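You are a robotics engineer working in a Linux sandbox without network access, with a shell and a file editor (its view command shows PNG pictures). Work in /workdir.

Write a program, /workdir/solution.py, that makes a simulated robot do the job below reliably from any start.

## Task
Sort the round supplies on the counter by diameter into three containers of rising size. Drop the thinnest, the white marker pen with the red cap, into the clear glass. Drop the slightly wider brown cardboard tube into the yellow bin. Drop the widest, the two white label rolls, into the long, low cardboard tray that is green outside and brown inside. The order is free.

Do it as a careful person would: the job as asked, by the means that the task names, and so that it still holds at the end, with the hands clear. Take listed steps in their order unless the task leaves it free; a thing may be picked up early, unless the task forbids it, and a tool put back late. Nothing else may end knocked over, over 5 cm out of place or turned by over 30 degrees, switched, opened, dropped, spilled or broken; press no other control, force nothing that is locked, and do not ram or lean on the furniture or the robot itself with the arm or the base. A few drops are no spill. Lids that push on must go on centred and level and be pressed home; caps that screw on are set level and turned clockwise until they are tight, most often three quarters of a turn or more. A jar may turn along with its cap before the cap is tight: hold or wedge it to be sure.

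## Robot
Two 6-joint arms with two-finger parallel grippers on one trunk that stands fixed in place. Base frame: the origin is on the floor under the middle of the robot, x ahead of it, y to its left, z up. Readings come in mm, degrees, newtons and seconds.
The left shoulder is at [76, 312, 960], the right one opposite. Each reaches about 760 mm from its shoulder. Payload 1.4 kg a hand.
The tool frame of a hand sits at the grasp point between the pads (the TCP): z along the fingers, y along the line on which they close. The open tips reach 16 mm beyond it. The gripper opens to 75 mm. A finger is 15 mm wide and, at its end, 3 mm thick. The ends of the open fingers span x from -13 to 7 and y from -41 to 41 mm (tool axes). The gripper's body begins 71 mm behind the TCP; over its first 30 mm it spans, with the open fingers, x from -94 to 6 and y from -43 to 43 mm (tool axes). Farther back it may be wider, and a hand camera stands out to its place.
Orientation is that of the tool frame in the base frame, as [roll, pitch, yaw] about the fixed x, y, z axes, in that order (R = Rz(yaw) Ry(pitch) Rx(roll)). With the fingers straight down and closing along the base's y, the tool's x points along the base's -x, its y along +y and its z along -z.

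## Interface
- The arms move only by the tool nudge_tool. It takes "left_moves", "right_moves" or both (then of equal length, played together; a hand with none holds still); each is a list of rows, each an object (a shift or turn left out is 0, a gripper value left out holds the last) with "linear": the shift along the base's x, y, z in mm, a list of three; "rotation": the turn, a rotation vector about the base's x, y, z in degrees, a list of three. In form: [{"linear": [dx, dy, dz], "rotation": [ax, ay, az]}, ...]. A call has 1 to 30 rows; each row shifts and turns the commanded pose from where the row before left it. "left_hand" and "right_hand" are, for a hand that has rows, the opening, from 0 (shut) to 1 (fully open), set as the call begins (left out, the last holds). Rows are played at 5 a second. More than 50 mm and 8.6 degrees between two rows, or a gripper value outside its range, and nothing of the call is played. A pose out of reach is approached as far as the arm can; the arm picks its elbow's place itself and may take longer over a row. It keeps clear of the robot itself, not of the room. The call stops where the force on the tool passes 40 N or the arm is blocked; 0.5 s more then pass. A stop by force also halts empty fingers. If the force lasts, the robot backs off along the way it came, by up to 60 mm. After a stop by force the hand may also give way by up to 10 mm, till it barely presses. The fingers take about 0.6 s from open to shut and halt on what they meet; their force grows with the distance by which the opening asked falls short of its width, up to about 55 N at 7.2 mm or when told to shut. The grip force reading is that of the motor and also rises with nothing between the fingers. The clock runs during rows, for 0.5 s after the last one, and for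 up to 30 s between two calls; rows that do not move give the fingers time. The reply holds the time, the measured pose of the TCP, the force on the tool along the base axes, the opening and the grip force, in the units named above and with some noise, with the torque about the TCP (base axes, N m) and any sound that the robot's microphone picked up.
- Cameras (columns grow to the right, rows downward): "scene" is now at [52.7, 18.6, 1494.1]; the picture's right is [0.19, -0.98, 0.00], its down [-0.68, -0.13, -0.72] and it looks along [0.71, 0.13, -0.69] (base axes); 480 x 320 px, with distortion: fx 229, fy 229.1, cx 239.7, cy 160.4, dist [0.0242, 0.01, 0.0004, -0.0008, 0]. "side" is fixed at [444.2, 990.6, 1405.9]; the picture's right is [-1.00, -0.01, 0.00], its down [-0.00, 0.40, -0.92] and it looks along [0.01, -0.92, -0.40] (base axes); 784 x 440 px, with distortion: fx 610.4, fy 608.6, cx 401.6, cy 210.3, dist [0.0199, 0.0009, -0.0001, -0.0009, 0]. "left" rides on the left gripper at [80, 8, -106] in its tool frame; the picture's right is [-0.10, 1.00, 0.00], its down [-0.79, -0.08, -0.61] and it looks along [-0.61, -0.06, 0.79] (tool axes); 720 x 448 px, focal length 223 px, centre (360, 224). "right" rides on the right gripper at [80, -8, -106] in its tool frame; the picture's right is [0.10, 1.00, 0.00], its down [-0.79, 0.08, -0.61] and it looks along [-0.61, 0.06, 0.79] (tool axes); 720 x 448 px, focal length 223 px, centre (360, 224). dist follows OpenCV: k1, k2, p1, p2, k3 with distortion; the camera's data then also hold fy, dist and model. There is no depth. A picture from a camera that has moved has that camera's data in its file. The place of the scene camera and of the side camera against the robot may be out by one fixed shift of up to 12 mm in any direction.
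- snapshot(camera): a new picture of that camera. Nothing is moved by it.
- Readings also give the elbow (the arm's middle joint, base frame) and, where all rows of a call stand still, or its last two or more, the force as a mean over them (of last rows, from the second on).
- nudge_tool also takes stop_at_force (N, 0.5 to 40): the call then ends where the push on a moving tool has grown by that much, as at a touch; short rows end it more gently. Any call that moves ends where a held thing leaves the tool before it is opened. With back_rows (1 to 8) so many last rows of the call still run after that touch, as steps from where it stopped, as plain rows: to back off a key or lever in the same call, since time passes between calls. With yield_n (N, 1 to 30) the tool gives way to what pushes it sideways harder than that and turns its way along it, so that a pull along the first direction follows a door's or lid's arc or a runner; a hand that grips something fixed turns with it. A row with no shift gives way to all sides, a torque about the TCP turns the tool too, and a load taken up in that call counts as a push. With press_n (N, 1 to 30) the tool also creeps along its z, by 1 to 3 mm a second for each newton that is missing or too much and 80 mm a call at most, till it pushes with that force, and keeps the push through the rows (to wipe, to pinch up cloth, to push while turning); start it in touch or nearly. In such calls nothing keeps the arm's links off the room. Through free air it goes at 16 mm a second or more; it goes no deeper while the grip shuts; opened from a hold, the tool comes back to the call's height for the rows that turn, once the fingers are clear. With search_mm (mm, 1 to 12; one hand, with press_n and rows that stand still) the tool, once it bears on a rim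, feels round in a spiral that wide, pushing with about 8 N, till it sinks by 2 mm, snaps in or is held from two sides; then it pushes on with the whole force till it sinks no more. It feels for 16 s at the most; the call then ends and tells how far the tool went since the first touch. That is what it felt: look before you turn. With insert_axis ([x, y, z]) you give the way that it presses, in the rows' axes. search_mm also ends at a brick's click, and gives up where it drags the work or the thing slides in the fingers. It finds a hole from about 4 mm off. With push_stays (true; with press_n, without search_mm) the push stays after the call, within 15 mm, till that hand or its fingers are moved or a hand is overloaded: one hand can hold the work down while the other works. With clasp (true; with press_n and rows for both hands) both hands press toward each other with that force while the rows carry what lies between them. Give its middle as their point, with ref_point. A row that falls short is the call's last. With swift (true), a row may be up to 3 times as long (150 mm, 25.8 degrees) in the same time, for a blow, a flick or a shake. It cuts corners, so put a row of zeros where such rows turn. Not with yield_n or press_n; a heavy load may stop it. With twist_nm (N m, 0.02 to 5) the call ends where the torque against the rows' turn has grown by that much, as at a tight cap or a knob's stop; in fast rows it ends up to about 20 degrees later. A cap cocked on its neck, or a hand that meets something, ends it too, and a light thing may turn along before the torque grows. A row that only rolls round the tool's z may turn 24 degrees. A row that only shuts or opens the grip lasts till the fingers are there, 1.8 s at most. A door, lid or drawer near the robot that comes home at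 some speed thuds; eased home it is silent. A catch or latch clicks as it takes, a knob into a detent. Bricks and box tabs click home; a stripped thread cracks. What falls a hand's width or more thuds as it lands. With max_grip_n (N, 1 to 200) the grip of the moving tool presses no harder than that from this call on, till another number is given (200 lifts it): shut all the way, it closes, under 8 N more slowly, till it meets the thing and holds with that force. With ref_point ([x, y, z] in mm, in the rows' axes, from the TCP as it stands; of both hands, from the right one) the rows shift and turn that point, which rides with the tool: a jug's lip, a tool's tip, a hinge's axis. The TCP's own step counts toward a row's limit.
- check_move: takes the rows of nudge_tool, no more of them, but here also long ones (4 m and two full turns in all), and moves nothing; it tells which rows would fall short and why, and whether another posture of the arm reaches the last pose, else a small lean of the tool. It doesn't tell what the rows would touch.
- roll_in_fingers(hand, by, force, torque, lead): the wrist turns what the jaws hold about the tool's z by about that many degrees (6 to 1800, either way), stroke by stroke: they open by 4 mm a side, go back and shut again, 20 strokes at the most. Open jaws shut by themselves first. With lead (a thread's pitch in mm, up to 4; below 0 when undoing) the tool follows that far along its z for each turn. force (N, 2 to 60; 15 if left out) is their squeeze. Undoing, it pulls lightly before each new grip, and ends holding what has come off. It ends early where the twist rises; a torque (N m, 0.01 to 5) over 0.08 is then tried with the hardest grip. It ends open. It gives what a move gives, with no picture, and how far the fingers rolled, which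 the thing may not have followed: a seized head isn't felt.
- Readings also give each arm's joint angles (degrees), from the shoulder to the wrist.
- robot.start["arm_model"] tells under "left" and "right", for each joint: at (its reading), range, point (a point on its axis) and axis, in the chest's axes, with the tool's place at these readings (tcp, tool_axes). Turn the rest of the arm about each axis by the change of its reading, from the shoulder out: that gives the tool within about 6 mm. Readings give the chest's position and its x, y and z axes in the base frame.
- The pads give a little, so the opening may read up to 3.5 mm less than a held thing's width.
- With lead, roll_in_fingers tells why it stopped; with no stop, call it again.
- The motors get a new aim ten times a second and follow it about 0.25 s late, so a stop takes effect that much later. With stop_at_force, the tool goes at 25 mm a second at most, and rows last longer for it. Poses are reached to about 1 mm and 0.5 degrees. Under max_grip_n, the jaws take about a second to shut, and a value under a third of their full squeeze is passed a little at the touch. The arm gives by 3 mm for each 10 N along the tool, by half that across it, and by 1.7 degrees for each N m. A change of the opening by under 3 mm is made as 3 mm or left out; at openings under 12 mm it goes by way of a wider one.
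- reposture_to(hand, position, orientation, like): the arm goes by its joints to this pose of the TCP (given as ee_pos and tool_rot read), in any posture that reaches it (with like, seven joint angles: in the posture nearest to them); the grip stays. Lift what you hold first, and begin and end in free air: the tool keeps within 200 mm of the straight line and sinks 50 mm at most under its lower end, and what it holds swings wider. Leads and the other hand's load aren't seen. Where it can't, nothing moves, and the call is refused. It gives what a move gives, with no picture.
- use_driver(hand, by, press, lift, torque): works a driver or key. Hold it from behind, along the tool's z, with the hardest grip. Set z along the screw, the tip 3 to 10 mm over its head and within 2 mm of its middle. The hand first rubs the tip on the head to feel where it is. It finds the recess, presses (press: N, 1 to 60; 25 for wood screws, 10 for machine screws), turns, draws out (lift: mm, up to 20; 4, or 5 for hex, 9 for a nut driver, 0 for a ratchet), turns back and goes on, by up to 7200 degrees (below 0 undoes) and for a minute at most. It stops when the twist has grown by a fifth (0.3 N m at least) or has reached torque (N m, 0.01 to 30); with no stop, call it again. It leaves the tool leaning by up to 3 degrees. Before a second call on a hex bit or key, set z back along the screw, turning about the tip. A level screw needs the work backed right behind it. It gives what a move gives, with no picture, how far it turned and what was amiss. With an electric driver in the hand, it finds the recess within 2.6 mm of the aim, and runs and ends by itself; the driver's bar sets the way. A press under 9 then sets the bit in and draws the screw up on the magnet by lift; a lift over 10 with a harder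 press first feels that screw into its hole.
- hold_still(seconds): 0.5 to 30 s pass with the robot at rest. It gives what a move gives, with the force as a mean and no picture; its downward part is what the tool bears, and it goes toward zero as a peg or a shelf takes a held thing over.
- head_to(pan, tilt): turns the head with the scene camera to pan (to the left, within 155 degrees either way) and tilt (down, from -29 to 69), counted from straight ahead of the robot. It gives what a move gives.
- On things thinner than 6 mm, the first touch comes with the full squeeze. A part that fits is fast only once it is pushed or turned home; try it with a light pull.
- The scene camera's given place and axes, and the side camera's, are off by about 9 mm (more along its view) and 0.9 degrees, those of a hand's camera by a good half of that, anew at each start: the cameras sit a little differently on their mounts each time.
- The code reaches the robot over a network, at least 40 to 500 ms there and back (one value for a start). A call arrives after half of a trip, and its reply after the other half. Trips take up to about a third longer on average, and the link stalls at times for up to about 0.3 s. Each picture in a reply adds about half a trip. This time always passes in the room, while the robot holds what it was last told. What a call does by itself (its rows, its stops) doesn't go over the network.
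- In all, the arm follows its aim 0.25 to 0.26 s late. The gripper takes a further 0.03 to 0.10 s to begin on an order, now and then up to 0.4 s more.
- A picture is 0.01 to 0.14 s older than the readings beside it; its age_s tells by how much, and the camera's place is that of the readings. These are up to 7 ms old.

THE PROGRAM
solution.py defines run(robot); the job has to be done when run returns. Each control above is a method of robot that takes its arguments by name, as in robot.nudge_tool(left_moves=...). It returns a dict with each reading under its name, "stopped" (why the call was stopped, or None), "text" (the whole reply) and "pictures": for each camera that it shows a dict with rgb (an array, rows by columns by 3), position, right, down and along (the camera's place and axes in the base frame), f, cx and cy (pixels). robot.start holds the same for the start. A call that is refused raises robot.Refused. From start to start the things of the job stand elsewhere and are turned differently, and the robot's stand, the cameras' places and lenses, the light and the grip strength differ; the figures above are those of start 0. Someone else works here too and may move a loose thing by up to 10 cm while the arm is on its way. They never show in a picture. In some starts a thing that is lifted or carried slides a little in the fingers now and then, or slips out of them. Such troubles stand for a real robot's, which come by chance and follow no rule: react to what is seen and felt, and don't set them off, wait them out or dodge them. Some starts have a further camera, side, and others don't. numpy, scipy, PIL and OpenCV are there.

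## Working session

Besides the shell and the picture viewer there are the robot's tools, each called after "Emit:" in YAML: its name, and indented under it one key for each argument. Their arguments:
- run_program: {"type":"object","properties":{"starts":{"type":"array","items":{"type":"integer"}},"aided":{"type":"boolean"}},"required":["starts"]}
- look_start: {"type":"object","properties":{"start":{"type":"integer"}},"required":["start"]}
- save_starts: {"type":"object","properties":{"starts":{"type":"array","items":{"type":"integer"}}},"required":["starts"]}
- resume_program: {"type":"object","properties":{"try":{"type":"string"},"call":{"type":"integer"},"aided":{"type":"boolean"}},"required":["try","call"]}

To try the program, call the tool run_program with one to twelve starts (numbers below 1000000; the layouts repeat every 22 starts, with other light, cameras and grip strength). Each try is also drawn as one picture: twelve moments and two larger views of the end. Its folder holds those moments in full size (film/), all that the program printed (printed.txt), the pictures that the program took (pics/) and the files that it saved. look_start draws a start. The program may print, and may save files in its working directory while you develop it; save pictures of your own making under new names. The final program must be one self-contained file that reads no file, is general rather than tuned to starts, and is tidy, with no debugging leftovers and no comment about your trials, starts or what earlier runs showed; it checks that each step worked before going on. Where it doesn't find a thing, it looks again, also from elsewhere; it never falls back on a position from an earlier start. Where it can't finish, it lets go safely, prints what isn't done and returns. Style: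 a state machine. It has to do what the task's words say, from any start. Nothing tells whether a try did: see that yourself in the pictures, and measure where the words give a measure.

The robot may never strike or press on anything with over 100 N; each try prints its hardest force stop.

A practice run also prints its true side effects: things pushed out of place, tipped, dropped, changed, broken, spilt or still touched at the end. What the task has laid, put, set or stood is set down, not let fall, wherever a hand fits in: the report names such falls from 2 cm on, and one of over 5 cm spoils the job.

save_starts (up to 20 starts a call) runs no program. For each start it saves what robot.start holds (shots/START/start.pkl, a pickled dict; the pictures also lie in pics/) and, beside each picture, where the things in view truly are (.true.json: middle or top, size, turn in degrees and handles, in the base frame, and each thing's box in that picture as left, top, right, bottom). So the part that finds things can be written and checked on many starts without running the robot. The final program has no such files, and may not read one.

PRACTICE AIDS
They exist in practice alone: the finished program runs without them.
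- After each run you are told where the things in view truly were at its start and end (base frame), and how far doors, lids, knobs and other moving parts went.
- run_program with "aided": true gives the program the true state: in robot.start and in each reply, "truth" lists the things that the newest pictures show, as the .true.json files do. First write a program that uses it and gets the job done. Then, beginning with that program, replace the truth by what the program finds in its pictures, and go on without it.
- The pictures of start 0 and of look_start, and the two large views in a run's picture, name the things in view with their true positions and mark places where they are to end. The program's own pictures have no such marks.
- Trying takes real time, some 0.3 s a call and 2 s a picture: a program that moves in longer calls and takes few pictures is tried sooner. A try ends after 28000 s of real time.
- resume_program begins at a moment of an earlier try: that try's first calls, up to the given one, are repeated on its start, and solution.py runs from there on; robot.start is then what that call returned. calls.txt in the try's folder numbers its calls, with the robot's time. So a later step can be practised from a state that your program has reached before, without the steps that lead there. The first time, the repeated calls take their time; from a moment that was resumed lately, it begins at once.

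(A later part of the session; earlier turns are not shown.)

```bash
cd /workdir && cat src/p2_see.py
```

```text
# ---------------------------------------------------------------- pictures

BLURS = (0.0, 1.3, 2.6)
RED, BROWN, YELLOW, GREEN, WHITE, DARK, NOT_RED, NOT_BROWN = range(8)


def ramp(x, low, high):
    """0 at low and 1 at high, with a slope between."""
    return np.clip((x - low) / (high - low), 0, 1)


def white_of(rgb):
    """The colour of the brightest large areas of a picture that are not washed out."""
    pixels = rgb[::3, ::3].reshape(-1, 3)
    pixels = pixels[np.argsort(pixels.min(1) * (pixels.max(1) < 250))]
    return np.maximum(np.median(pixels[int(0.85 * len(pixels)):], axis=0), 1.0)


class View:
    """A hand camera's picture, as maps of edge direction and of paint, with the camera's pose."""

    def __init__(self, picture, origin, axes, tint):
        self.origin, self.axes = origin, axes
        self.focal, self.middle = picture["f"], np.array([picture["cx"], picture["cy"]]) - 0.5
        self.rgb = np.ascontiguousarray(picture["rgb"], np.uint8)
        self.hidden = np.zeros(self.rgb.shape[:2], bool)
        smooth = cv2.GaussianBlur(self.rgb.astype(np.float32), (0, 0), 0.8)
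        self.edges = self.edge_maps(smooth)
        self.paints = self.paint_maps(smooth / np.float32(tint))

    @staticmethod
    def edge_maps(smooth):
        """For each blur: the doubled direction of the slope, evened out in contrast, and a flag for hidden pixels."""
        doubled = ((cv2.Sobel(smooth, cv2.CV_32F, 1, 0) + 1j * cv2.Sobel(smooth, cv2.CV_32F, 0, 1)) ** 2).sum(-1)
        strength = np.sqrt(np.abs(doubled)) + 1e-3
        level = 1.2 * cv2.GaussianBlur(strength, (0, 0), 3) + 1.5 * np.median(strength) + 8
        doubled *= np.tanh(strength / level) / strength ** 2
        field = np.dstack([doubled.real, doubled.imag, np.zeros_like(strength)])
        fields = [cv2.GaussianBlur(field, (0, 0), blur) * np.hypot(1, blur / 2) if blur else field for blur in BLURS]
        return [field.astype(np.float32) for field in fields]

    @staticmethod
    def paint_maps(balanced):
        """How much each pixel looks like each paint, with a border of one half all round."""
        hue, chroma, value = cv2.split(cv2.cvtColor(balanced, cv2.COLOR_RGB2HSV))
        hue, value = (hue + 60) % 360 - 60, value / max(np.percentile(balanced.min(-1), 93), 1)
        red = ramp(np.abs(hue), 19, 11) * ramp(chroma, 0.2, 0.35)
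        brown = ramp(np.abs(hue - 28), 12, 7) * ramp(chroma, 0.22, 0.35) * ramp(chroma, 0.85, 0.72)
        yellow = ramp(np.abs(hue - 46), 14, 9) * ramp(chroma, 0.25, 0.42)
        green = ramp(np.abs(hue - 120), 65, 48) * ramp(chroma, 0.08, 0.18) * ramp(value, 0.8, 0.65)
        white = ramp(chroma, 0.32, 0.22) * ramp(value, 0.35, 0.52)
        maps = np.stack([red, brown, yellow, green, white, ramp(value, 0.68, 0.5), 1 - red, 1 - brown])
        return np.pad(maps, ((0, 0), (1, 1), (1, 1)), constant_values=0.5)

    def without(self, *hulls):
        """This view with the pixels hidden that bodies with these corner points cover."""
        mask = np.zeros(self.hidden.shape, np.uint8)
        for hull in hulls:
            pixels = self.project(hull)
            cv2.fillConvexPoly(mask, cv2.convexHull(np.int32(np.stack([pixels.real, pixels.imag], -1).round())), 1)
        view = copy(self)
        view.hidden = self.hidden | (cv2.dilate(mask, np.ones((7, 7), np.uint8)) > 0)
        view.edges = [np.where(view.hidden[..., None], np.float32([0, 0, 1]), edges) for edges in self.edges]
        view.paints = np.where(np.pad(view.hidden, 1), np.float32(0.5), self.paints)
        return view

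    def moved(self, pos, rot):
        """This view, given in a frame with that pose, in the outer frame."""
        view = copy(self)
        view.origin, view.axes = pos + rot @ self.origin, rot @ self.axes
        return view

    def pixels(self, seen):
        """Pixels, as complex numbers, of points in the camera's frame; those behind it land outside the picture."""
        pixels = (seen[..., 0] + 1j * seen[..., 1]) * (self.focal / np.maximum(seen[..., 2], 1.0))
        return np.where(seen[..., 2] > 5, pixels + complex(*self.middle), -1e3)

    def project(self, points):
        return self.pixels((points - self.origin) @ self.axes)

    def rays(self, pixels):
        flat = (pixels - self.middle) / self.focal
        return np.concatenate([flat, np.ones_like(flat[..., :1])], -1) @ self.axes.T

    def cells(self, pixels):
        """Rows and columns of pixels in a map with a border."""
        rows, columns = self.hidden.shape
        return (np.clip(pixels.imag + 1.5, 0, rows + 1).astype(int),
                np.clip(pixels.real + 1.5, 0, columns + 1).astype(int))

    def paint_at(self, paints, pixels):
        return self.paints[(paints, *self.cells(pixels))]

    def hides(self, points):
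        """Which points lie outside the picture or behind what is hidden."""
        return np.pad(self.hidden, 1, constant_values=True)[self.cells(self.project(points))]

    def edge_match(self, ends, shown, blur):
        """For outlines made of short pieces: how well edges run along them, and the share that is hidden."""
        run, middle = ends[..., 1] - ends[..., 0], (ends[..., 1] + ends[..., 0]) / 2
        length = np.abs(run) + 1e-3
        found = cv2.remap(self.edges[blur], middle.real.astype(np.float32), middle.imag.astype(np.float32),
                          cv2.INTER_LINEAR, borderMode=cv2.BORDER_CONSTANT, borderValue=(0, 0, 1))
        doubled = (run / length) ** 2
        weight = shown * np.clip(length, 0.1, 25)
        weight = weight / np.maximum(weight.sum(-1, keepdims=True), 1e-6)
        return -dot(weight, found[..., 0] * doubled.real + found[..., 1] * doubled.imag), dot(weight, found[..., 2])

    def straight_edges(self):
        """For each long straight edge, the normal of the plane through it and the camera, and its length."""
        grey = cv2.cvtColor(self.rgb, cv2.COLOR_RGB2GRAY)
        ends = cv2.createLineSegmentDetector().detect(grey)[0].reshape(-1, 2, 2)
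        length = np.linalg.norm(ends[:, 1] - ends[:, 0], axis=1)
        column, row = np.clip(ends.mean(1).astype(int), 0, np.array(grey.shape[::-1]) - 1).T
        keep = (length > 18) & ~self.hidden[row, column]
        rays = self.rays(ends[keep])
        return unit(np.cross(rays[:, 0], rays[:, 1])), length[keep]


# ---------------------------------------------------------------- what things look like

FINGER_OUTLINE = np.array([[-30, 0, -20], [-12.6, 0, 6], [-3, 0, 15], [5.8, 1, 16], [5.8, 3, 16], [4, 9, -8.7],
                           [4, 15.7, -25]])
FINGER_HULL = np.concatenate([FINGER_OUTLINE, [[5, 24, -50], [5, 26, -62], [-62, 0, -48], [-62, 0, -70], [5, 12, -80]]])
BODY_HULL = np.stack(grid([-94, 6], [-42, 42], [-63, -110]), -1)


def fingers(points, gap):
    """Points of one finger, given from its pad, on both fingers."""
    return [(points + [0, gap / 2, 0]) * [1, side, 1] for side in (1, -1)]


def pieces_of(corners, count):
    """Start and end points of the pieces of a line through corners, count between each two."""
    corners = np.asarray(corners, float)
    points = np.concatenate([np.linspace(a, b, count, endpoint=False) for a, b in zip(corners, corners[1:])]
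                            + [corners[-1:]])
    return np.stack([points[:-1], points[1:]], 1)


def circle(height, radius, count):
    return heading(np.linspace(0, 2 * np.pi, count + 1)) * radius + UP * height


class Look:
    """A thing's outline and its patches of paint, in its own frame."""

    def set_patches(self, patches):
        """Each patch is (paint, points, their normals, weight); a point with no normal shows from all sides."""
        self.points = np.concatenate([points for _, points, _, _ in patches])
        self.normals = np.concatenate([np.broadcast_to(normals, points.shape) for _, points, normals, _ in patches])
        self.paints = np.concatenate([np.full(len(points), paint) for paint, points, _, _ in patches])
        self.weights = np.concatenate([np.full(len(points), weight / len(points)) for _, points, _, weight in patches])

    def match(self, view, centres, axes, blur, stride=1):
        """For many poses: the match of the edges, the hidden share of the outline and the match of the paints."""
        frames = self.frames(unit(view.origin - centres), axes)
        eye = dot(frames, (view.origin - centres)[:, None]).astype(np.float32)
        frames = (frames @ view.axes).astype(np.float32)
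        pieces, shown = self.outline(eye, stride)
        ends = (pieces.reshape(len(pieces), -1, 3) - eye[:, None]) @ frames
        edges, hidden = view.edge_match(view.pixels(ends).reshape(len(eye), -1, 2), shown, blur)
        facing = (eye @ self.normals.T - dot(self.points, self.normals)) / np.linalg.norm(eye, axis=1)[:, None]
        weight = self.weights * np.where(self.normals.any(1), ramp(facing, 0.05, 0.3), 1.0) + 1e-6
        found = view.paint_at(self.paints, view.pixels((self.points.astype(np.float32) - eye[:, None]) @ frames))
        return edges, hidden, dot(weight, found) / weight.sum(1)

    def merit(self, *poses, **options):
        edges, hidden, paints = self.match(*poses, **options)
        return edges + 0.25 * hidden + 0.5 * paints


class Round(Look):
    """A body of revolution about z: bands of (foot, its radius, top, its radius, paint), and a bore in its top."""

    def __init__(self, bands, bore=0.0, key=None):
        self.key, self.clear = key, bands[0][4] is None
        self.foot, self.top = bands[0][0], bands[-1][2]
        count = 32 if bands[0][1] > 20 else 20
        rings = [band[:2] for band in bands] + [bands[-1][2:4]]
        bores = [(self.top, bore)] if bore else []
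        self.hoops = np.concatenate([pieces_of(circle(*ring, count), 1) for ring in rings + bores])
        self.outer = np.arange(len(self.hoops)) < count * len(rings)
        self.flank = np.concatenate([pieces_of([band[:2], band[2:4]], int((band[2] - band[0]) / 5) + 1)
                                     for band in bands])
        patches = []
        for foot, radius, top, _, paint in bands:
            angle, height = grid([-0.6, 0, 0.6], np.linspace(foot, top, 5)[1:-1])
            weight = min((top - foot) / 20, 1)
            patches.append((paint, heading(angle) * radius + UP * height[:, None], heading(angle), weight))
            if paint in (RED, BROWN):
                beside = np.stack(grid([0], [-radius - 6, radius + 6], height[:3]), -1)
                patches.append((NOT_RED if paint == RED else NOT_BROWN, beside, 0.0, weight / 2))
        radius, paint = bands[-1][3:]
        if bore:
            patches.append((DARK, circle(self.top, bore / 2, 4)[1:], UP, 1.0))
        if radius > bore + 5:
            patches.append((paint, circle(self.top, (radius + bore) / 2, 6)[1:], UP, radius / 30))
        if self.clear:
            patches = [(WHITE, np.concatenate([circle(0, radius, 8)[1:] for radius in (12, 26)]), 0.0, 1.0)]
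        self.set_patches(patches)

    @staticmethod
    def frames(toward, axes):
        x = unit(toward - axes * dot(toward, axes)[:, None])
        return np.stack([x, np.cross(axes, x), axes], 1)

    def outline(self, eye, stride):
        """The pieces of the rings and of the two flanks, and which of them show from each eye."""
        hoops, flank = self.hoops[::stride].astype(np.float32), self.flank[::stride].astype(np.float32)
        x, y, z = hoops.mean(1).T
        shown = ((eye[:, :1] * x > x * x + y * y) & self.outer[::stride]
                 | (z == self.top) & (self.clear | (eye[:, 2:] > z)) | (z == self.foot) & (eye[:, 2:] < z))
        graze = np.minimum(flank[..., 1] / np.maximum(eye[:, :1, None], 1e-3), 1)
        x, y, z = np.broadcast_arrays(flank[..., 1] * graze, flank[..., 1] * np.sqrt(1 - graze ** 2), flank[..., 0])
        pieces = [np.broadcast_to(hoops, (len(eye),) + hoops.shape), np.stack([x, y, z], -1), np.stack([x, -y, z], -1)]
        return np.concatenate(pieces, 1), np.concatenate([shown, np.tile(graze[..., 0] < 1, 2)], 1)


class Box(Look):
    """An open box whose rim slopes down to its front."""

    def __init__(self, size, outside, inside):
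        self.key = ((size.front + size.back) / 2, inside)
        foot = np.array([[-1, -1, 0], [1, -1, 0], [1, 1, 0], [-1, 1, 0]]) * [size.half_x, size.half_y, 0]
        rim = foot + np.outer([size.front, size.back, size.back, size.front], UP)
        lines = [(rim[i], rim[i - 3], 20, [0, 1, 2, 3]) for i in range(4)]
        lines += [(foot[i], foot[i - 3], 14, [i]) for i in range(4)]
        lines += [(foot[i], rim[i], 6, [i, i - 1]) for i in range(4)]
        self.pieces = np.concatenate([pieces_of([a, b], count) for a, b, count, _ in lines]).astype(np.float32)
        self.walls = np.concatenate([np.tile(np.eye(4)[walls].sum(0), (count, 1)) for _, _, count, walls in lines])
        self.outward = heading(np.pi / 2 * np.arange(-1, 3))
        self.reach = dot(self.outward, foot)
        opening = pieces_of(rim[[0, 1, 2, 3, 0]] * [0.85, 0.88, 1], 4)[:, 0]
        patches = [(inside, opening, UP, 2.0)]
        for i in range(4):
            wall = np.linspace(foot[i], foot[i - 3], 12)[[1, 4, 7, 10]] + UP * 10
            patches.append((outside, wall, self.outward[i], 0.5))
        self.set_patches(patches)

    @staticmethod
    def frames(toward, axes):
        return np.stack([axes, np.cross(UP, axes), np.broadcast_to(UP, axes.shape)], 1)

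    def outline(self, eye, stride):
        walls = self.walls[::stride]
        return self.pieces[None, ::stride], ((eye @ self.outward.T > self.reach) @ walls.T > 0) | walls.all(1)


LOOKS = {
    "tube": Round([(-27, 12.3, 27, 12.3, BROWN)], bore=11.0, key=(0, BROWN)),
    "roll": Round([(-27, 30, 27, 30, WHITE)], bore=12.3),
    "marker": Round([(-67.5, 8.2, -60, 8.2, RED), (-60, 8.2, 17, 8.2, WHITE), (17, 9.1, 66.5, 8.2, RED)],
                    key=(42, RED)),
    "glass": Round([(0, 33.8, 92, 39, None)], key=(0, WHITE)),
    "bin": Box(CONTAINERS["bin"], YELLOW, YELLOW),
    "tray": Box(CONTAINERS["tray"], GREEN, BROWN),
}


# ---------------------------------------------------------------- finding things

def climb(merit, spread, count=160, blurs=(2, 2, 2, 1, 1, 1, 1, 0, 0, 0, 0, 0)):
    """The offsets near zero, of about this spread, that get the most merit, by a narrowing random search."""
    spread = np.asarray(spread, float)
    free = np.flatnonzero(spread)
    random = np.random.default_rng(0)
    mean, root = np.zeros(len(free)), np.eye(len(free))
    offsets = np.zeros((count, len(spread)))
    for blur in blurs:
        trials = mean + random.standard_normal((count, len(free))) @ root.T
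        offsets[:, free] = trials * spread[free]
        best = trials[np.argsort(0.004 * dot(trials, trials) - merit(offsets, blur))[:count // 8]]
        scatter = (best - mean).T @ (best - mean) / len(best)
        mean, root = best.mean(0), np.linalg.cholesky(0.8 * scatter + 0.15 * root @ root.T)
    offsets[0, free] = mean * spread[free]
    return offsets[0]


def refine(view, thing, shifts, turns, **options):
    """The pose near that of thing which fits the view best, within about these shifts and turns (degrees)."""
    look = LOOKS[thing.kind]

    def poses(offsets):
        return thing.centre + offsets[:, :3], turn(offsets[:, 3:]) @ thing.axis

    best = poses(climb(lambda offsets, blur: look.merit(view, *poses(offsets), blur),
                       [*shifts, *np.radians(turns)], **options)[None])
    edges, hidden, paints = (float(value[0]) for value in look.match(view, *best, 0))
    return Thing(thing.kind, best[0][0], best[1][0], edges / max(1 - hidden, 0.6) * paints)


def fit_near(view, thing, spread=5.0):
    """Refines the pose of a thing at rest: it may be turned if it lies, and may lean if it is a standing marker."""
    turns = [0, 0, spread] if not thing.upright else [3, 3, 0] if thing.kind == "marker" else [0, 0, 0]
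    return refine(view, thing, [spread, spread, 2.5], turns)


def search(view, kind, overturned=False, perch=0.0):
    """The places on the counter, or this far above it, where a view looks most like this kind of thing."""
    look, boxy = LOOKS[kind], kind in BOXES
    if boxy or kind == "marker":
        axes = heading(np.radians(np.arange(0, 360, 7.5)))
    else:
        axes = np.vstack([heading(np.radians(np.arange(0, 360, 20))), -UP]) if overturned else UP[None]
    height = perch + (0.0 if kind in CONTAINERS else half_height(kind, axes[0]))
    along, paint = look.key or (0.0, None)
    keys = along * (np.tile(UP, (len(axes), 1)) if boxy else axes)
    pitch = 8 if boxy else 3 if len(axes) == 1 else 4
    columns, rows = grid(*(np.arange(0, size, pitch) for size in view.hidden.shape[::-1]))
    rays = view.rays(np.stack([columns, rows], -1))
    reach = (COUNTER + height + keys[0, 2] - view.origin[2]) / np.where(rays[:, 2] == 0, 1e-9, rays[:, 2])
    points = view.origin + rays * reach[:, None]
    likely = (reach > 0) & (np.abs(points[:, :2] - WORK_MIDDLE) < WORK_HALF).all(1)
    if paint is not None:
        likely &= view.paint_at(paint, columns + 1j * rows) > (0.45 if boxy else 0.55)
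    return best_fits(view, kind, (points[likely, None] - keys).reshape(-1, 3), np.tile(axes, (likely.sum(), 1)))


def marker_in(view, glass):
    """The poses in which a view looks most like a marker that stands in the glass or leans on its rim."""
    size, steps = CONTAINERS["glass"], np.arange(-24, 25, 6)
    x, y, toward, leaning, cap_up = grid(steps, steps, np.radians(np.arange(0, 360, 15)), [0, 1], [-1, 1])
    foot = np.stack([x, y, np.full_like(x, size.floor)], -1)
    rim = np.where(leaning[:, None], heading(toward) * 29, foot * [1, 1, 0]) + UP * size.back
    axes = unit(rim - foot)
    possible = (np.hypot(x, y) < 26) & ((leaning > 0) | (toward == 0))
    centres = glass.centre + foot + axes * SUPPLIES["marker"].length / 2
    return best_fits(view, "marker", centres[possible], (axes * cap_up[:, None])[possible])


def best_fits(view, kind, centres, axes, keep=3):
    """The best few of many poses, each refined."""
    look, boxy = LOOKS[kind], kind in BOXES
    if not len(centres):
        return []
    merit = np.concatenate([look.merit(view, centres[i:i + 2000], axes[i:i + 2000], 2, stride=3 if boxy else 2)
                            for i in range(0, len(centres), 2000)])
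    found = []
    while len(found) < keep and merit.max() > 0:
        best = np.argmax(merit)
        found.append(fit_near(view, Thing(kind, centres[best], axes[best]), 7.0 if boxy else 5.0))
        merit[(np.linalg.norm(centres - centres[best], axis=1) < (50 if boxy else 20)) & (axes @ axes[best] > 0.8)] = 0
    return found


def mount_error(views, gap):
    """How far a hand's camera sits from its given place, told by where its fingers show."""
    pieces = np.concatenate([pieces_of(outline, 8) for outline in fingers(FINGER_OUTLINE, gap)])

    def merit(shifts, blur):
        shifted = pieces - shifts[:, None, None]
        return np.mean([view.edge_match(view.project(shifted), 1.0, blur)[0] for view in views], 0)

    return climb(merit, [7, 6, 7], count=800)


def wrist_offset(arm, views, readings):
    """The offset of the wrist's angles under which the furniture's edges run along the base's axes."""
    sightings = [(arm.read_posture(*reading), *view.straight_edges()) for view, reading in zip(views, readings)]

    def merit(offsets, blur):
        agreement = 0.0
        for posture, normals, lengths in sightings:
            miss = np.abs(arm.pose(posture + offsets)[1] @ normals.T).min(1)
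            agreement += np.exp(-(miss / (0.01 + 0.012 * blur)) ** 2) @ lengths
        return agreement / (sum(lengths.sum() for _, _, lengths in sightings) + 1)

    return climb(merit, np.radians([0, 0, 0, 5, 5, 5]), count=1200)
```

```bash
cd /workdir && cat src/p0_head.py src/p2_scene.py src/p3_body.py
```

```text
"""Sort the round supplies on the counter: marker to the glass, tube to the bin, label rolls to the tray.

Lengths are in mm and angles in radians unless a name or comment says otherwise.
"""
from collections import Counter
from copy import copy
from dataclasses import dataclass, replace
from enum import Enum, auto

import cv2
import numpy as np
from scipy.spatial.transform import Rotation, Slerp

HANDS = ("left", "right")
UP = np.array([0.0, 0.0, 1.0])
COUNTER = 860.0
WORK_MIDDLE, WORK_HALF = np.array([545.0, 30.0]), np.array([255.0, 600.0])
FULL_GAP = 75.0
FINGERTIP = 16.0


@dataclass(frozen=True)
class Supply:
    """A kind of round thing to be sorted."""
    radius: float
    length: float
    count: int
    home: str
    squeeze: float
    gap: float


@dataclass(frozen=True)
class Container:
    """A kind of container: half extents, rim height at the back and at the front, floor height."""
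    half_x: float
    half_y: float
    back: float
    front: float
    floor: float


SUPPLIES = {
    "tube": Supply(radius=12.4, length=54.0, count=1, home="bin", squeeze=10.0, gap=55.0),
    "roll": Supply(radius=30.0, length=54.0, count=2, home="tray", squeeze=20.0, gap=FULL_GAP),
    "marker": Supply(radius=9.0, length=135.0, count=1, home="glass", squeeze=25.0, gap=42.0),
}
CONTAINERS = {
    "bin": Container(half_x=100.0, half_y=84.6, back=85.0, front=61.0, floor=3.0),
    "tray": Container(half_x=75.0, half_y=160.0, back=60.0, front=35.0, floor=3.0),
    "glass": Container(half_x=39.5, half_y=39.5, back=92.0, front=92.0, floor=12.0),
}
BOXES = ("bin", "tray")


# ---------------------------------------------------------------- geometry

def unit(v):
    v = np.asarray(v, float)
    return v / np.maximum(np.linalg.norm(v, axis=-1, keepdims=True), 1e-9)


def dot(a, b):
    return np.sum(a * b, -1)


def heading(angle):
    """Level unit vectors at these angles from the base's x."""
    angle = np.asarray(angle, float)
    return np.stack([np.cos(angle), np.sin(angle), np.zeros_like(angle)], -1)


def wrap(angle):
    return (angle + np.pi) % (2 * np.pi) - np.pi


def grid(*values):
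    """Every combination of the given values, as one flat array for each argument."""
    return [g.ravel() for g in np.meshgrid(*(np.asarray(v, float) for v in values), indexing="ij")]


def turn(vector):
    return Rotation.from_rotvec(vector).as_matrix()


def angle_between(rot_a, rot_b):
    return np.arccos(np.clip((np.sum(rot_a * rot_b, (-1, -2)) - 1) / 2, -1, 1))


def tool_frame(azimuth, tilt):
    """Tool axes with a level closing line, the fingers leaning from straight down toward azimuth by tilt."""
    azimuth, tilt = np.broadcast_arrays(np.asarray(azimuth, float), np.asarray(tilt, float))
    y = heading(azimuth + np.pi / 2)
    z = heading(azimuth) * np.sin(tilt)[..., None] - UP * np.cos(tilt)[..., None]
    return np.stack([np.cross(y, z), y, z], -1)


@dataclass(eq=False)
class Thing:
    """A supply (its middle and axis), the glass (its foot and UP) or a box (its foot and front-to-back axis)."""
    kind: str
    centre: np.ndarray
    axis: np.ndarray
    score: float = 0.0

    @property
    def upright(self):
        return abs(self.axis[2]) > 0.7

    @property
    def underside(self):
        return self.centre[2] - (half_height(self.kind, self.axis) if self.kind in SUPPLIES else 0.0)

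    @property
    def support(self):
        """The height of what it rests on: the counter, unless it is clearly higher."""
        return self.underside if self.underside > COUNTER + 16 else COUNTER

    @property
    def pose(self):
        return self.centre, self.frame()

    def frame(self):
        """Its own axes, as columns."""
        if self.kind in BOXES:
            return np.stack([self.axis, np.cross(UP, self.axis), UP], -1)
        across = unit(np.cross(self.axis, np.eye(3)[np.argmin(np.abs(self.axis))]))
        return np.stack([across, np.cross(self.axis, across), self.axis], -1)

    def hull(self):
        """Points round its two ends."""
        ring = heading(np.linspace(0, 2 * np.pi, 16, endpoint=False))
        if self.kind in SUPPLIES:
            size = SUPPLIES[self.kind]
            ring, heights = ring * size.radius, (-size.length / 2, size.length / 2)
        else:
            size = CONTAINERS[self.kind]
            ring = ring / np.abs(ring).max(1, keepdims=True) if self.kind in BOXES else ring
            ring, heights = ring * [size.half_x, size.half_y, 0], (0, size.back)
        return self.centre + np.concatenate([ring + UP * height for height in heights]) @ self.frame().T

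    def inset(self, points):
        """How far points lie inside a supply, or inside a container's walls as seen from above."""
        x, y, z = np.moveaxis((points - self.centre) @ self.frame(), -1, 0)
        if self.kind in SUPPLIES:
            size = SUPPLIES[self.kind]
            a, b = np.hypot(x, y) - size.radius, np.abs(z) - size.length / 2
        elif self.kind in BOXES:
            size = CONTAINERS[self.kind]
            a, b = np.abs(x) - size.half_x, np.abs(y) - size.half_y
        else:
            return CONTAINERS[self.kind].half_x - np.hypot(x, y)
        return -np.hypot(np.maximum(a, 0), np.maximum(b, 0)) - np.minimum(np.maximum(a, b), 0)

    def distance(self, points):
        """Distance from points to a supply's surface or a container's walls."""
        if self.kind in SUPPLIES:
            return -self.inset(points)
        above = np.maximum(points[..., 2] - self.centre[2] - CONTAINERS[self.kind].back, 0)
        return np.hypot(self.inset(points) - 1.5, above) - 2.0

    def can_hold(self, other):
        if self.kind == "glass":
            return other.kind == "marker" and other.upright
        return self.kind in BOXES and other.kind in SUPPLIES

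    def holds(self, other):
        return self.can_hold(other) and self.inset(other.centre) > 0

    def clashes(self, other):
        """Whether the two would have to share their room."""
        low, high = sorted((self, other), key=lambda thing: thing.underside)
        if self.can_hold(other) or other.can_hold(self) or high.underside > low.hull()[:, 2].max() - 10:
            return False
        return any(a.inset(b.centre + (b.hull() - b.centre) * np.array([0, 0.4, 0.75])[:, None, None]).max() > 0
                   for a, b in ((self, other), (other, self)))

    def apart(self, other):
        """How far two sightings of one kind lie apart, counting a turn as well."""
        along = self.axis @ other.axis
        along = along if self.kind in BOXES else abs(along)
        return np.linalg.norm(self.centre - other.centre) + 50 * np.arccos(np.clip(along, -1, 1))

    def moved(self, pos, rot):
        """This thing, given in a frame with that pose, in the outer frame."""
        return replace(self, centre=pos + rot @ self.centre, axis=rot @ self.axis)

    def seen_from(self, pos, rot):
        return replace(self, centre=rot.T @ (self.centre - pos), axis=rot.T @ self.axis)


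def half_height(kind, axis):
    """How far a supply with this axis reaches below its middle."""
    size, steep = SUPPLIES[kind], np.abs(axis[..., 2])
    return size.length / 2 * steep + size.radius * np.sqrt(np.maximum(1 - steep ** 2, 0))


# ---------------------------------------------------------------- what is where

COUNTS = {**dict.fromkeys(CONTAINERS, 1), **{kind: size.count for kind, size in SUPPLIES.items()}}
FAINT, LIKELY, PLAIN, SURE = 0.25, 0.33, 0.42, 0.5
CONVINCING = {"tube": SURE, "roll": SURE, "marker": LIKELY}
SAME_PLACE = 18.0
MAX_MOVE = 140.0
PERCHES = (25.0, 45.0, 70.0, CONTAINERS["glass"].back)


def ranked(things):
    return sorted(things, key=lambda thing: -thing.score)


def agreed(views, find):
    """What is found in any of the views, as all of them place and rate it; near, open views count the most."""
    things = []
    for thing in ranked(thing for view in views for thing in find(view)):
        if thing.score > LIKELY and all(thing.apart(other) > SAME_PLACE for other in things):
            fits = [fit_near(view, thing, 4.0) for view in views]
            scores = np.array([max(fit.score, 0.01) for fit in fits])
            trust = np.array([(1.01 - view.hides(thing.hull()).mean()) / np.linalg.norm(view.origin - thing.centre)
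                              for view in views]) ** 4
            centre = np.average([fit.centre for fit in fits], axis=0, weights=trust * scores ** 4)
            things.append(replace(thing, centre=centre, score=np.average(scores, weights=trust * scores)))
    return things


class Scene:
    """What is known of the supplies and the containers."""

    def __init__(self):
        self.things = []

    def of_kind(self, kind):
        return [thing for thing in self.things if thing.kind == kind]

    def home(self, kind):
        """The container in which this kind of supply belongs, if it has been found."""
        return next(iter(self.of_kind(SUPPLIES[kind].home)), None)

    def is_sorted(self, thing):
        home = thing.kind in SUPPLIES and self.home(thing.kind)
        return bool(home) and home.holds(thing)

    def missing(self):
        return [kind for kind, count in COUNTS.items() if len(self.of_kind(kind)) < count]

    def has_room(self, thing, instead_of=None):
        return not any(thing.clashes(other) for other in self.things if other is not instead_of)

    def admit(self, candidates):
        """Takes in the most credible candidates of the kinds that are missing."""
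        for thing in ranked(candidates):
            if thing.score > LIKELY and thing.kind in self.missing() and self.has_room(thing):
                self.things.append(thing)

    def overturned(self, view, kind):
        """Sightings of a supply out of its usual pose: tipped over, or for the marker, in the glass or on a perch."""
        if kind != "marker":
            return search(view, kind, overturned=True)
        return ([thing for glass in self.of_kind("glass") for thing in marker_in(view, glass)]
                + [thing for perch in PERCHES for thing in search(view, kind, perch=perch) if thing.score > SURE])

    def rebuild(self, views):
        """Finds everything anew; what was seen in its container is taken to stay there unless it shows elsewhere."""
        stowed = [thing.seen_from(*self.home(thing.kind).pose) for thing in self.things if self.is_sorted(thing)]
        found = [thing for kind in COUNTS for thing in agreed(views, lambda view: search(view, kind))]
        known, self.things = self.things, []
        self.admit(thing for thing in found if thing.score > SURE or thing.kind in CONTAINERS)
        self.admit(thing for thing in known if thing.kind in CONTAINERS and thing.kind in self.missing()
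                   and any(fit_near(view, thing).score > FAINT for view in views))
        self.admit(thing.moved(*self.home(thing.kind).pose) for thing in stowed if self.home(thing.kind))
        for kind in set(self.missing()) & set(SUPPLIES):
            found += [thing for thing in agreed(views, lambda view: self.overturned(view, kind))
                      if thing.score > CONVINCING[kind]]
        self.admit(found)

    def track(self, view, thing):
        """Where a known thing shows in a view, be it moved; None if it doesn't show."""
        stayed = fit_near(view, thing)
        moved = [other for other in search(view, thing.kind, thing.axis[2] < 0.7)
                 if other.apart(thing) < MAX_MOVE and self.has_room(other, thing)
                 and other.score > max(stayed.score + 0.05, PLAIN)]
        best = max(moved + [stayed], key=lambda other: other.score)
        return best if best.score > LIKELY else None

    def has_moved(self, view, thing):
        """Whether a view shows a known thing well, but somewhere else."""
        found = self.track(view, thing)
        return found is not None and found.score > PLAIN and found.apart(thing) > 1.5 * SAME_PLACE

    def update(self, thing, found):
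        """Puts a thing, and what it holds, at its new place."""
        for held in [other for other in self.things if thing.holds(other)]:
            carried = held.seen_from(*thing.pose).moved(*found.pose)
            held.centre, held.axis = carried.centre, carried.axis
        thing.centre, thing.axis = found.centre, found.axis


# ---------------------------------------------------------------- moving and looking

ROW_SHIFT = 36.0
ROW_TURN = np.radians(6.5)
MAX_ROWS = 30
TOUCH_FORCE = 20.0
STILL = {"linear": [0.0, 0.0, 0.0], "rotation": [0.0, 0.0, 0.0]}


class Body:
    """The robot in true poses: plays paths, works the fingers and takes pictures."""

    def __init__(self, robot):
        self.robot, self.readings = robot, robot.start
        chest = np.array(robot.start["chest position"], float)
        self.arms = {hand: Arm(hand, robot.start["arm_model"][hand], chest) for hand in HANDS}
        self.mounts = dict.fromkeys(HANDS, 0.0)
        self.tints = dict.fromkeys(HANDS, 1.0)

    def reading(self, hand):
        rot = Rotation.from_euler("xyz", self.readings[f"{hand}_tool_rot"], degrees=True).as_matrix()
        return np.array(self.readings[f"{hand}_ee_pos"], float), rot

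    def pose(self, hand):
        return self.arms[hand].true_pose(*self.reading(hand))

    def gap(self, hand):
        return float(self.readings[f"{hand}_finger_gap"])

    def shoot(self, hand):
        """A new picture from a hand's camera, with the reading of the tool's pose."""
        return self.robot.snapshot(camera=hand)["pictures"][hand], self.reading(hand)

    def develop(self, hand, picture, reading):
        """A picture as a view in the tool frame."""
        pos, rot = reading
        axes = np.stack([picture["right"], picture["down"], picture["along"]], 1)
        return View(picture, rot.T @ (picture["position"] - pos) + self.mounts[hand], rot.T @ axes, self.tints[hand])

    def gripper(self, hand):
        return fingers(FINGER_HULL, self.gap(hand)) + [BODY_HULL]

    def tool_view(self, hand):
        return self.develop(hand, *self.shoot(hand)).without(*self.gripper(hand))

    def view(self, hand):
        return self.tool_view(hand).moved(*self.pose(hand))

    def calibrate(self, hand, shots):
        """Learns from a hand's pictures of the room its camera's colour cast and mount, and its wrist's offset."""
        arm = self.arms[hand]
        white = np.mean([white_of(picture["rgb"]) for picture, _ in shots[1:]], 0)
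        self.tints[hand] = white / white.mean()
        self.mounts[hand] += mount_error([self.develop(hand, *shot) for shot in shots], self.gap(hand))
        views = [self.develop(hand, *shot).without(*self.gripper(hand)) for shot in shots]
        arm.calibrate(wrist_offset(arm, views, [reading for _, reading in shots]))

    def follow(self, paths, pace=1.0, **options):
        """Moves each hand through its poses with a soft start and stop; true if nothing stopped the move."""
        tracks = {}
        for hand, path in paths.items():
            pos, rot = self.arms[hand].reading(*path)
            effort = np.maximum(np.linalg.norm(np.diff(pos, axis=0), axis=1) / ROW_SHIFT,
                                angle_between(rot[1:], rot[:-1]) / ROW_TURN)
            tracks[hand] = pos, rot, np.concatenate([[0], np.cumsum(effort / pace + 1e-6)])
        count = int(np.ceil(max(effort[-1] for _, _, effort in tracks.values()))) + 2
        speed = np.minimum(np.minimum(np.arange(count), np.arange(count)[::-1]) + 1, 3)
        progress = np.concatenate([[0], np.cumsum(speed)]) / speed.sum()
        rows = {}
        for hand, (pos, rot, effort) in tracks.items():
            at = np.minimum(progress * effort[-1], effort[-1])
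            shifts = np.diff([np.interp(at, effort, pos[:, i]) for i in range(3)], axis=1).T
            frames = Slerp(effort, Rotation.from_matrix(rot))(at)
            turns = (frames[1:] * frames[:-1].inv()).as_rotvec(degrees=True)
            rows[f"{hand}_moves"] = [{"linear": s.tolist(), "rotation": t.tolist()}
                                     for s, t in zip(shifts, turns)] + [STILL] * 2
        for first in range(0, count + 2, MAX_ROWS):
            batch = {name: moves[first:first + MAX_ROWS] for name, moves in rows.items()}
            self.readings = self.robot.nudge_tool(**batch, **options)
            if self.readings["stopped"]:
                self.readings = self.robot.hold_still(seconds=1.0)
                return False
        return True

    def line(self, hand, pos, rot):
        """The straight path from where a hand is to a pose."""
        return tuple(np.array(pair) for pair in zip(self.pose(hand), (pos, rot)))

    def straight(self, hand, pos, rot, **options):
        return self.follow({hand: self.line(hand, pos, rot)}, 0.5, **options)

    def settle(self, hand, pos, rot, within=2.5):
        """Takes out what joint friction has left between a hand and this pose; true if nothing stopped it."""
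        for _ in range(3):
            now = self.pose(hand)
            if np.linalg.norm(pos - now[0]) < within and angle_between(rot, now[1]) < 0.012 * within:
                break
            if not self.straight(hand, pos, rot):
                return False
        return True

    def feel_to(self, hand, pos, rot, within=2.5):
        """Goes slowly up to a pose, or till something is in the way; gives the distance by which it fell short.

        Joint friction can pass for a touch, so a stop counts only where the hand then gets no farther.
        """
        way = unit(pos - self.pose(hand)[0])
        before, short = np.inf, (pos - self.pose(hand)[0]) @ way
        while within < short < before - 3:
            self.straight(hand, pos, rot, stop_at_force=TOUCH_FORCE)
            before, short = short, (pos - self.pose(hand)[0]) @ way
        return short

    def grip(self, hand, gap, **options):
        """Sets the opening and waits for the fingers."""
        self.readings = self.robot.nudge_tool(
            **{f"{hand}_moves": [STILL] * 2, f"{hand}_hand": float(np.clip(gap / FULL_GAP, 0, 1))}, **options)
```

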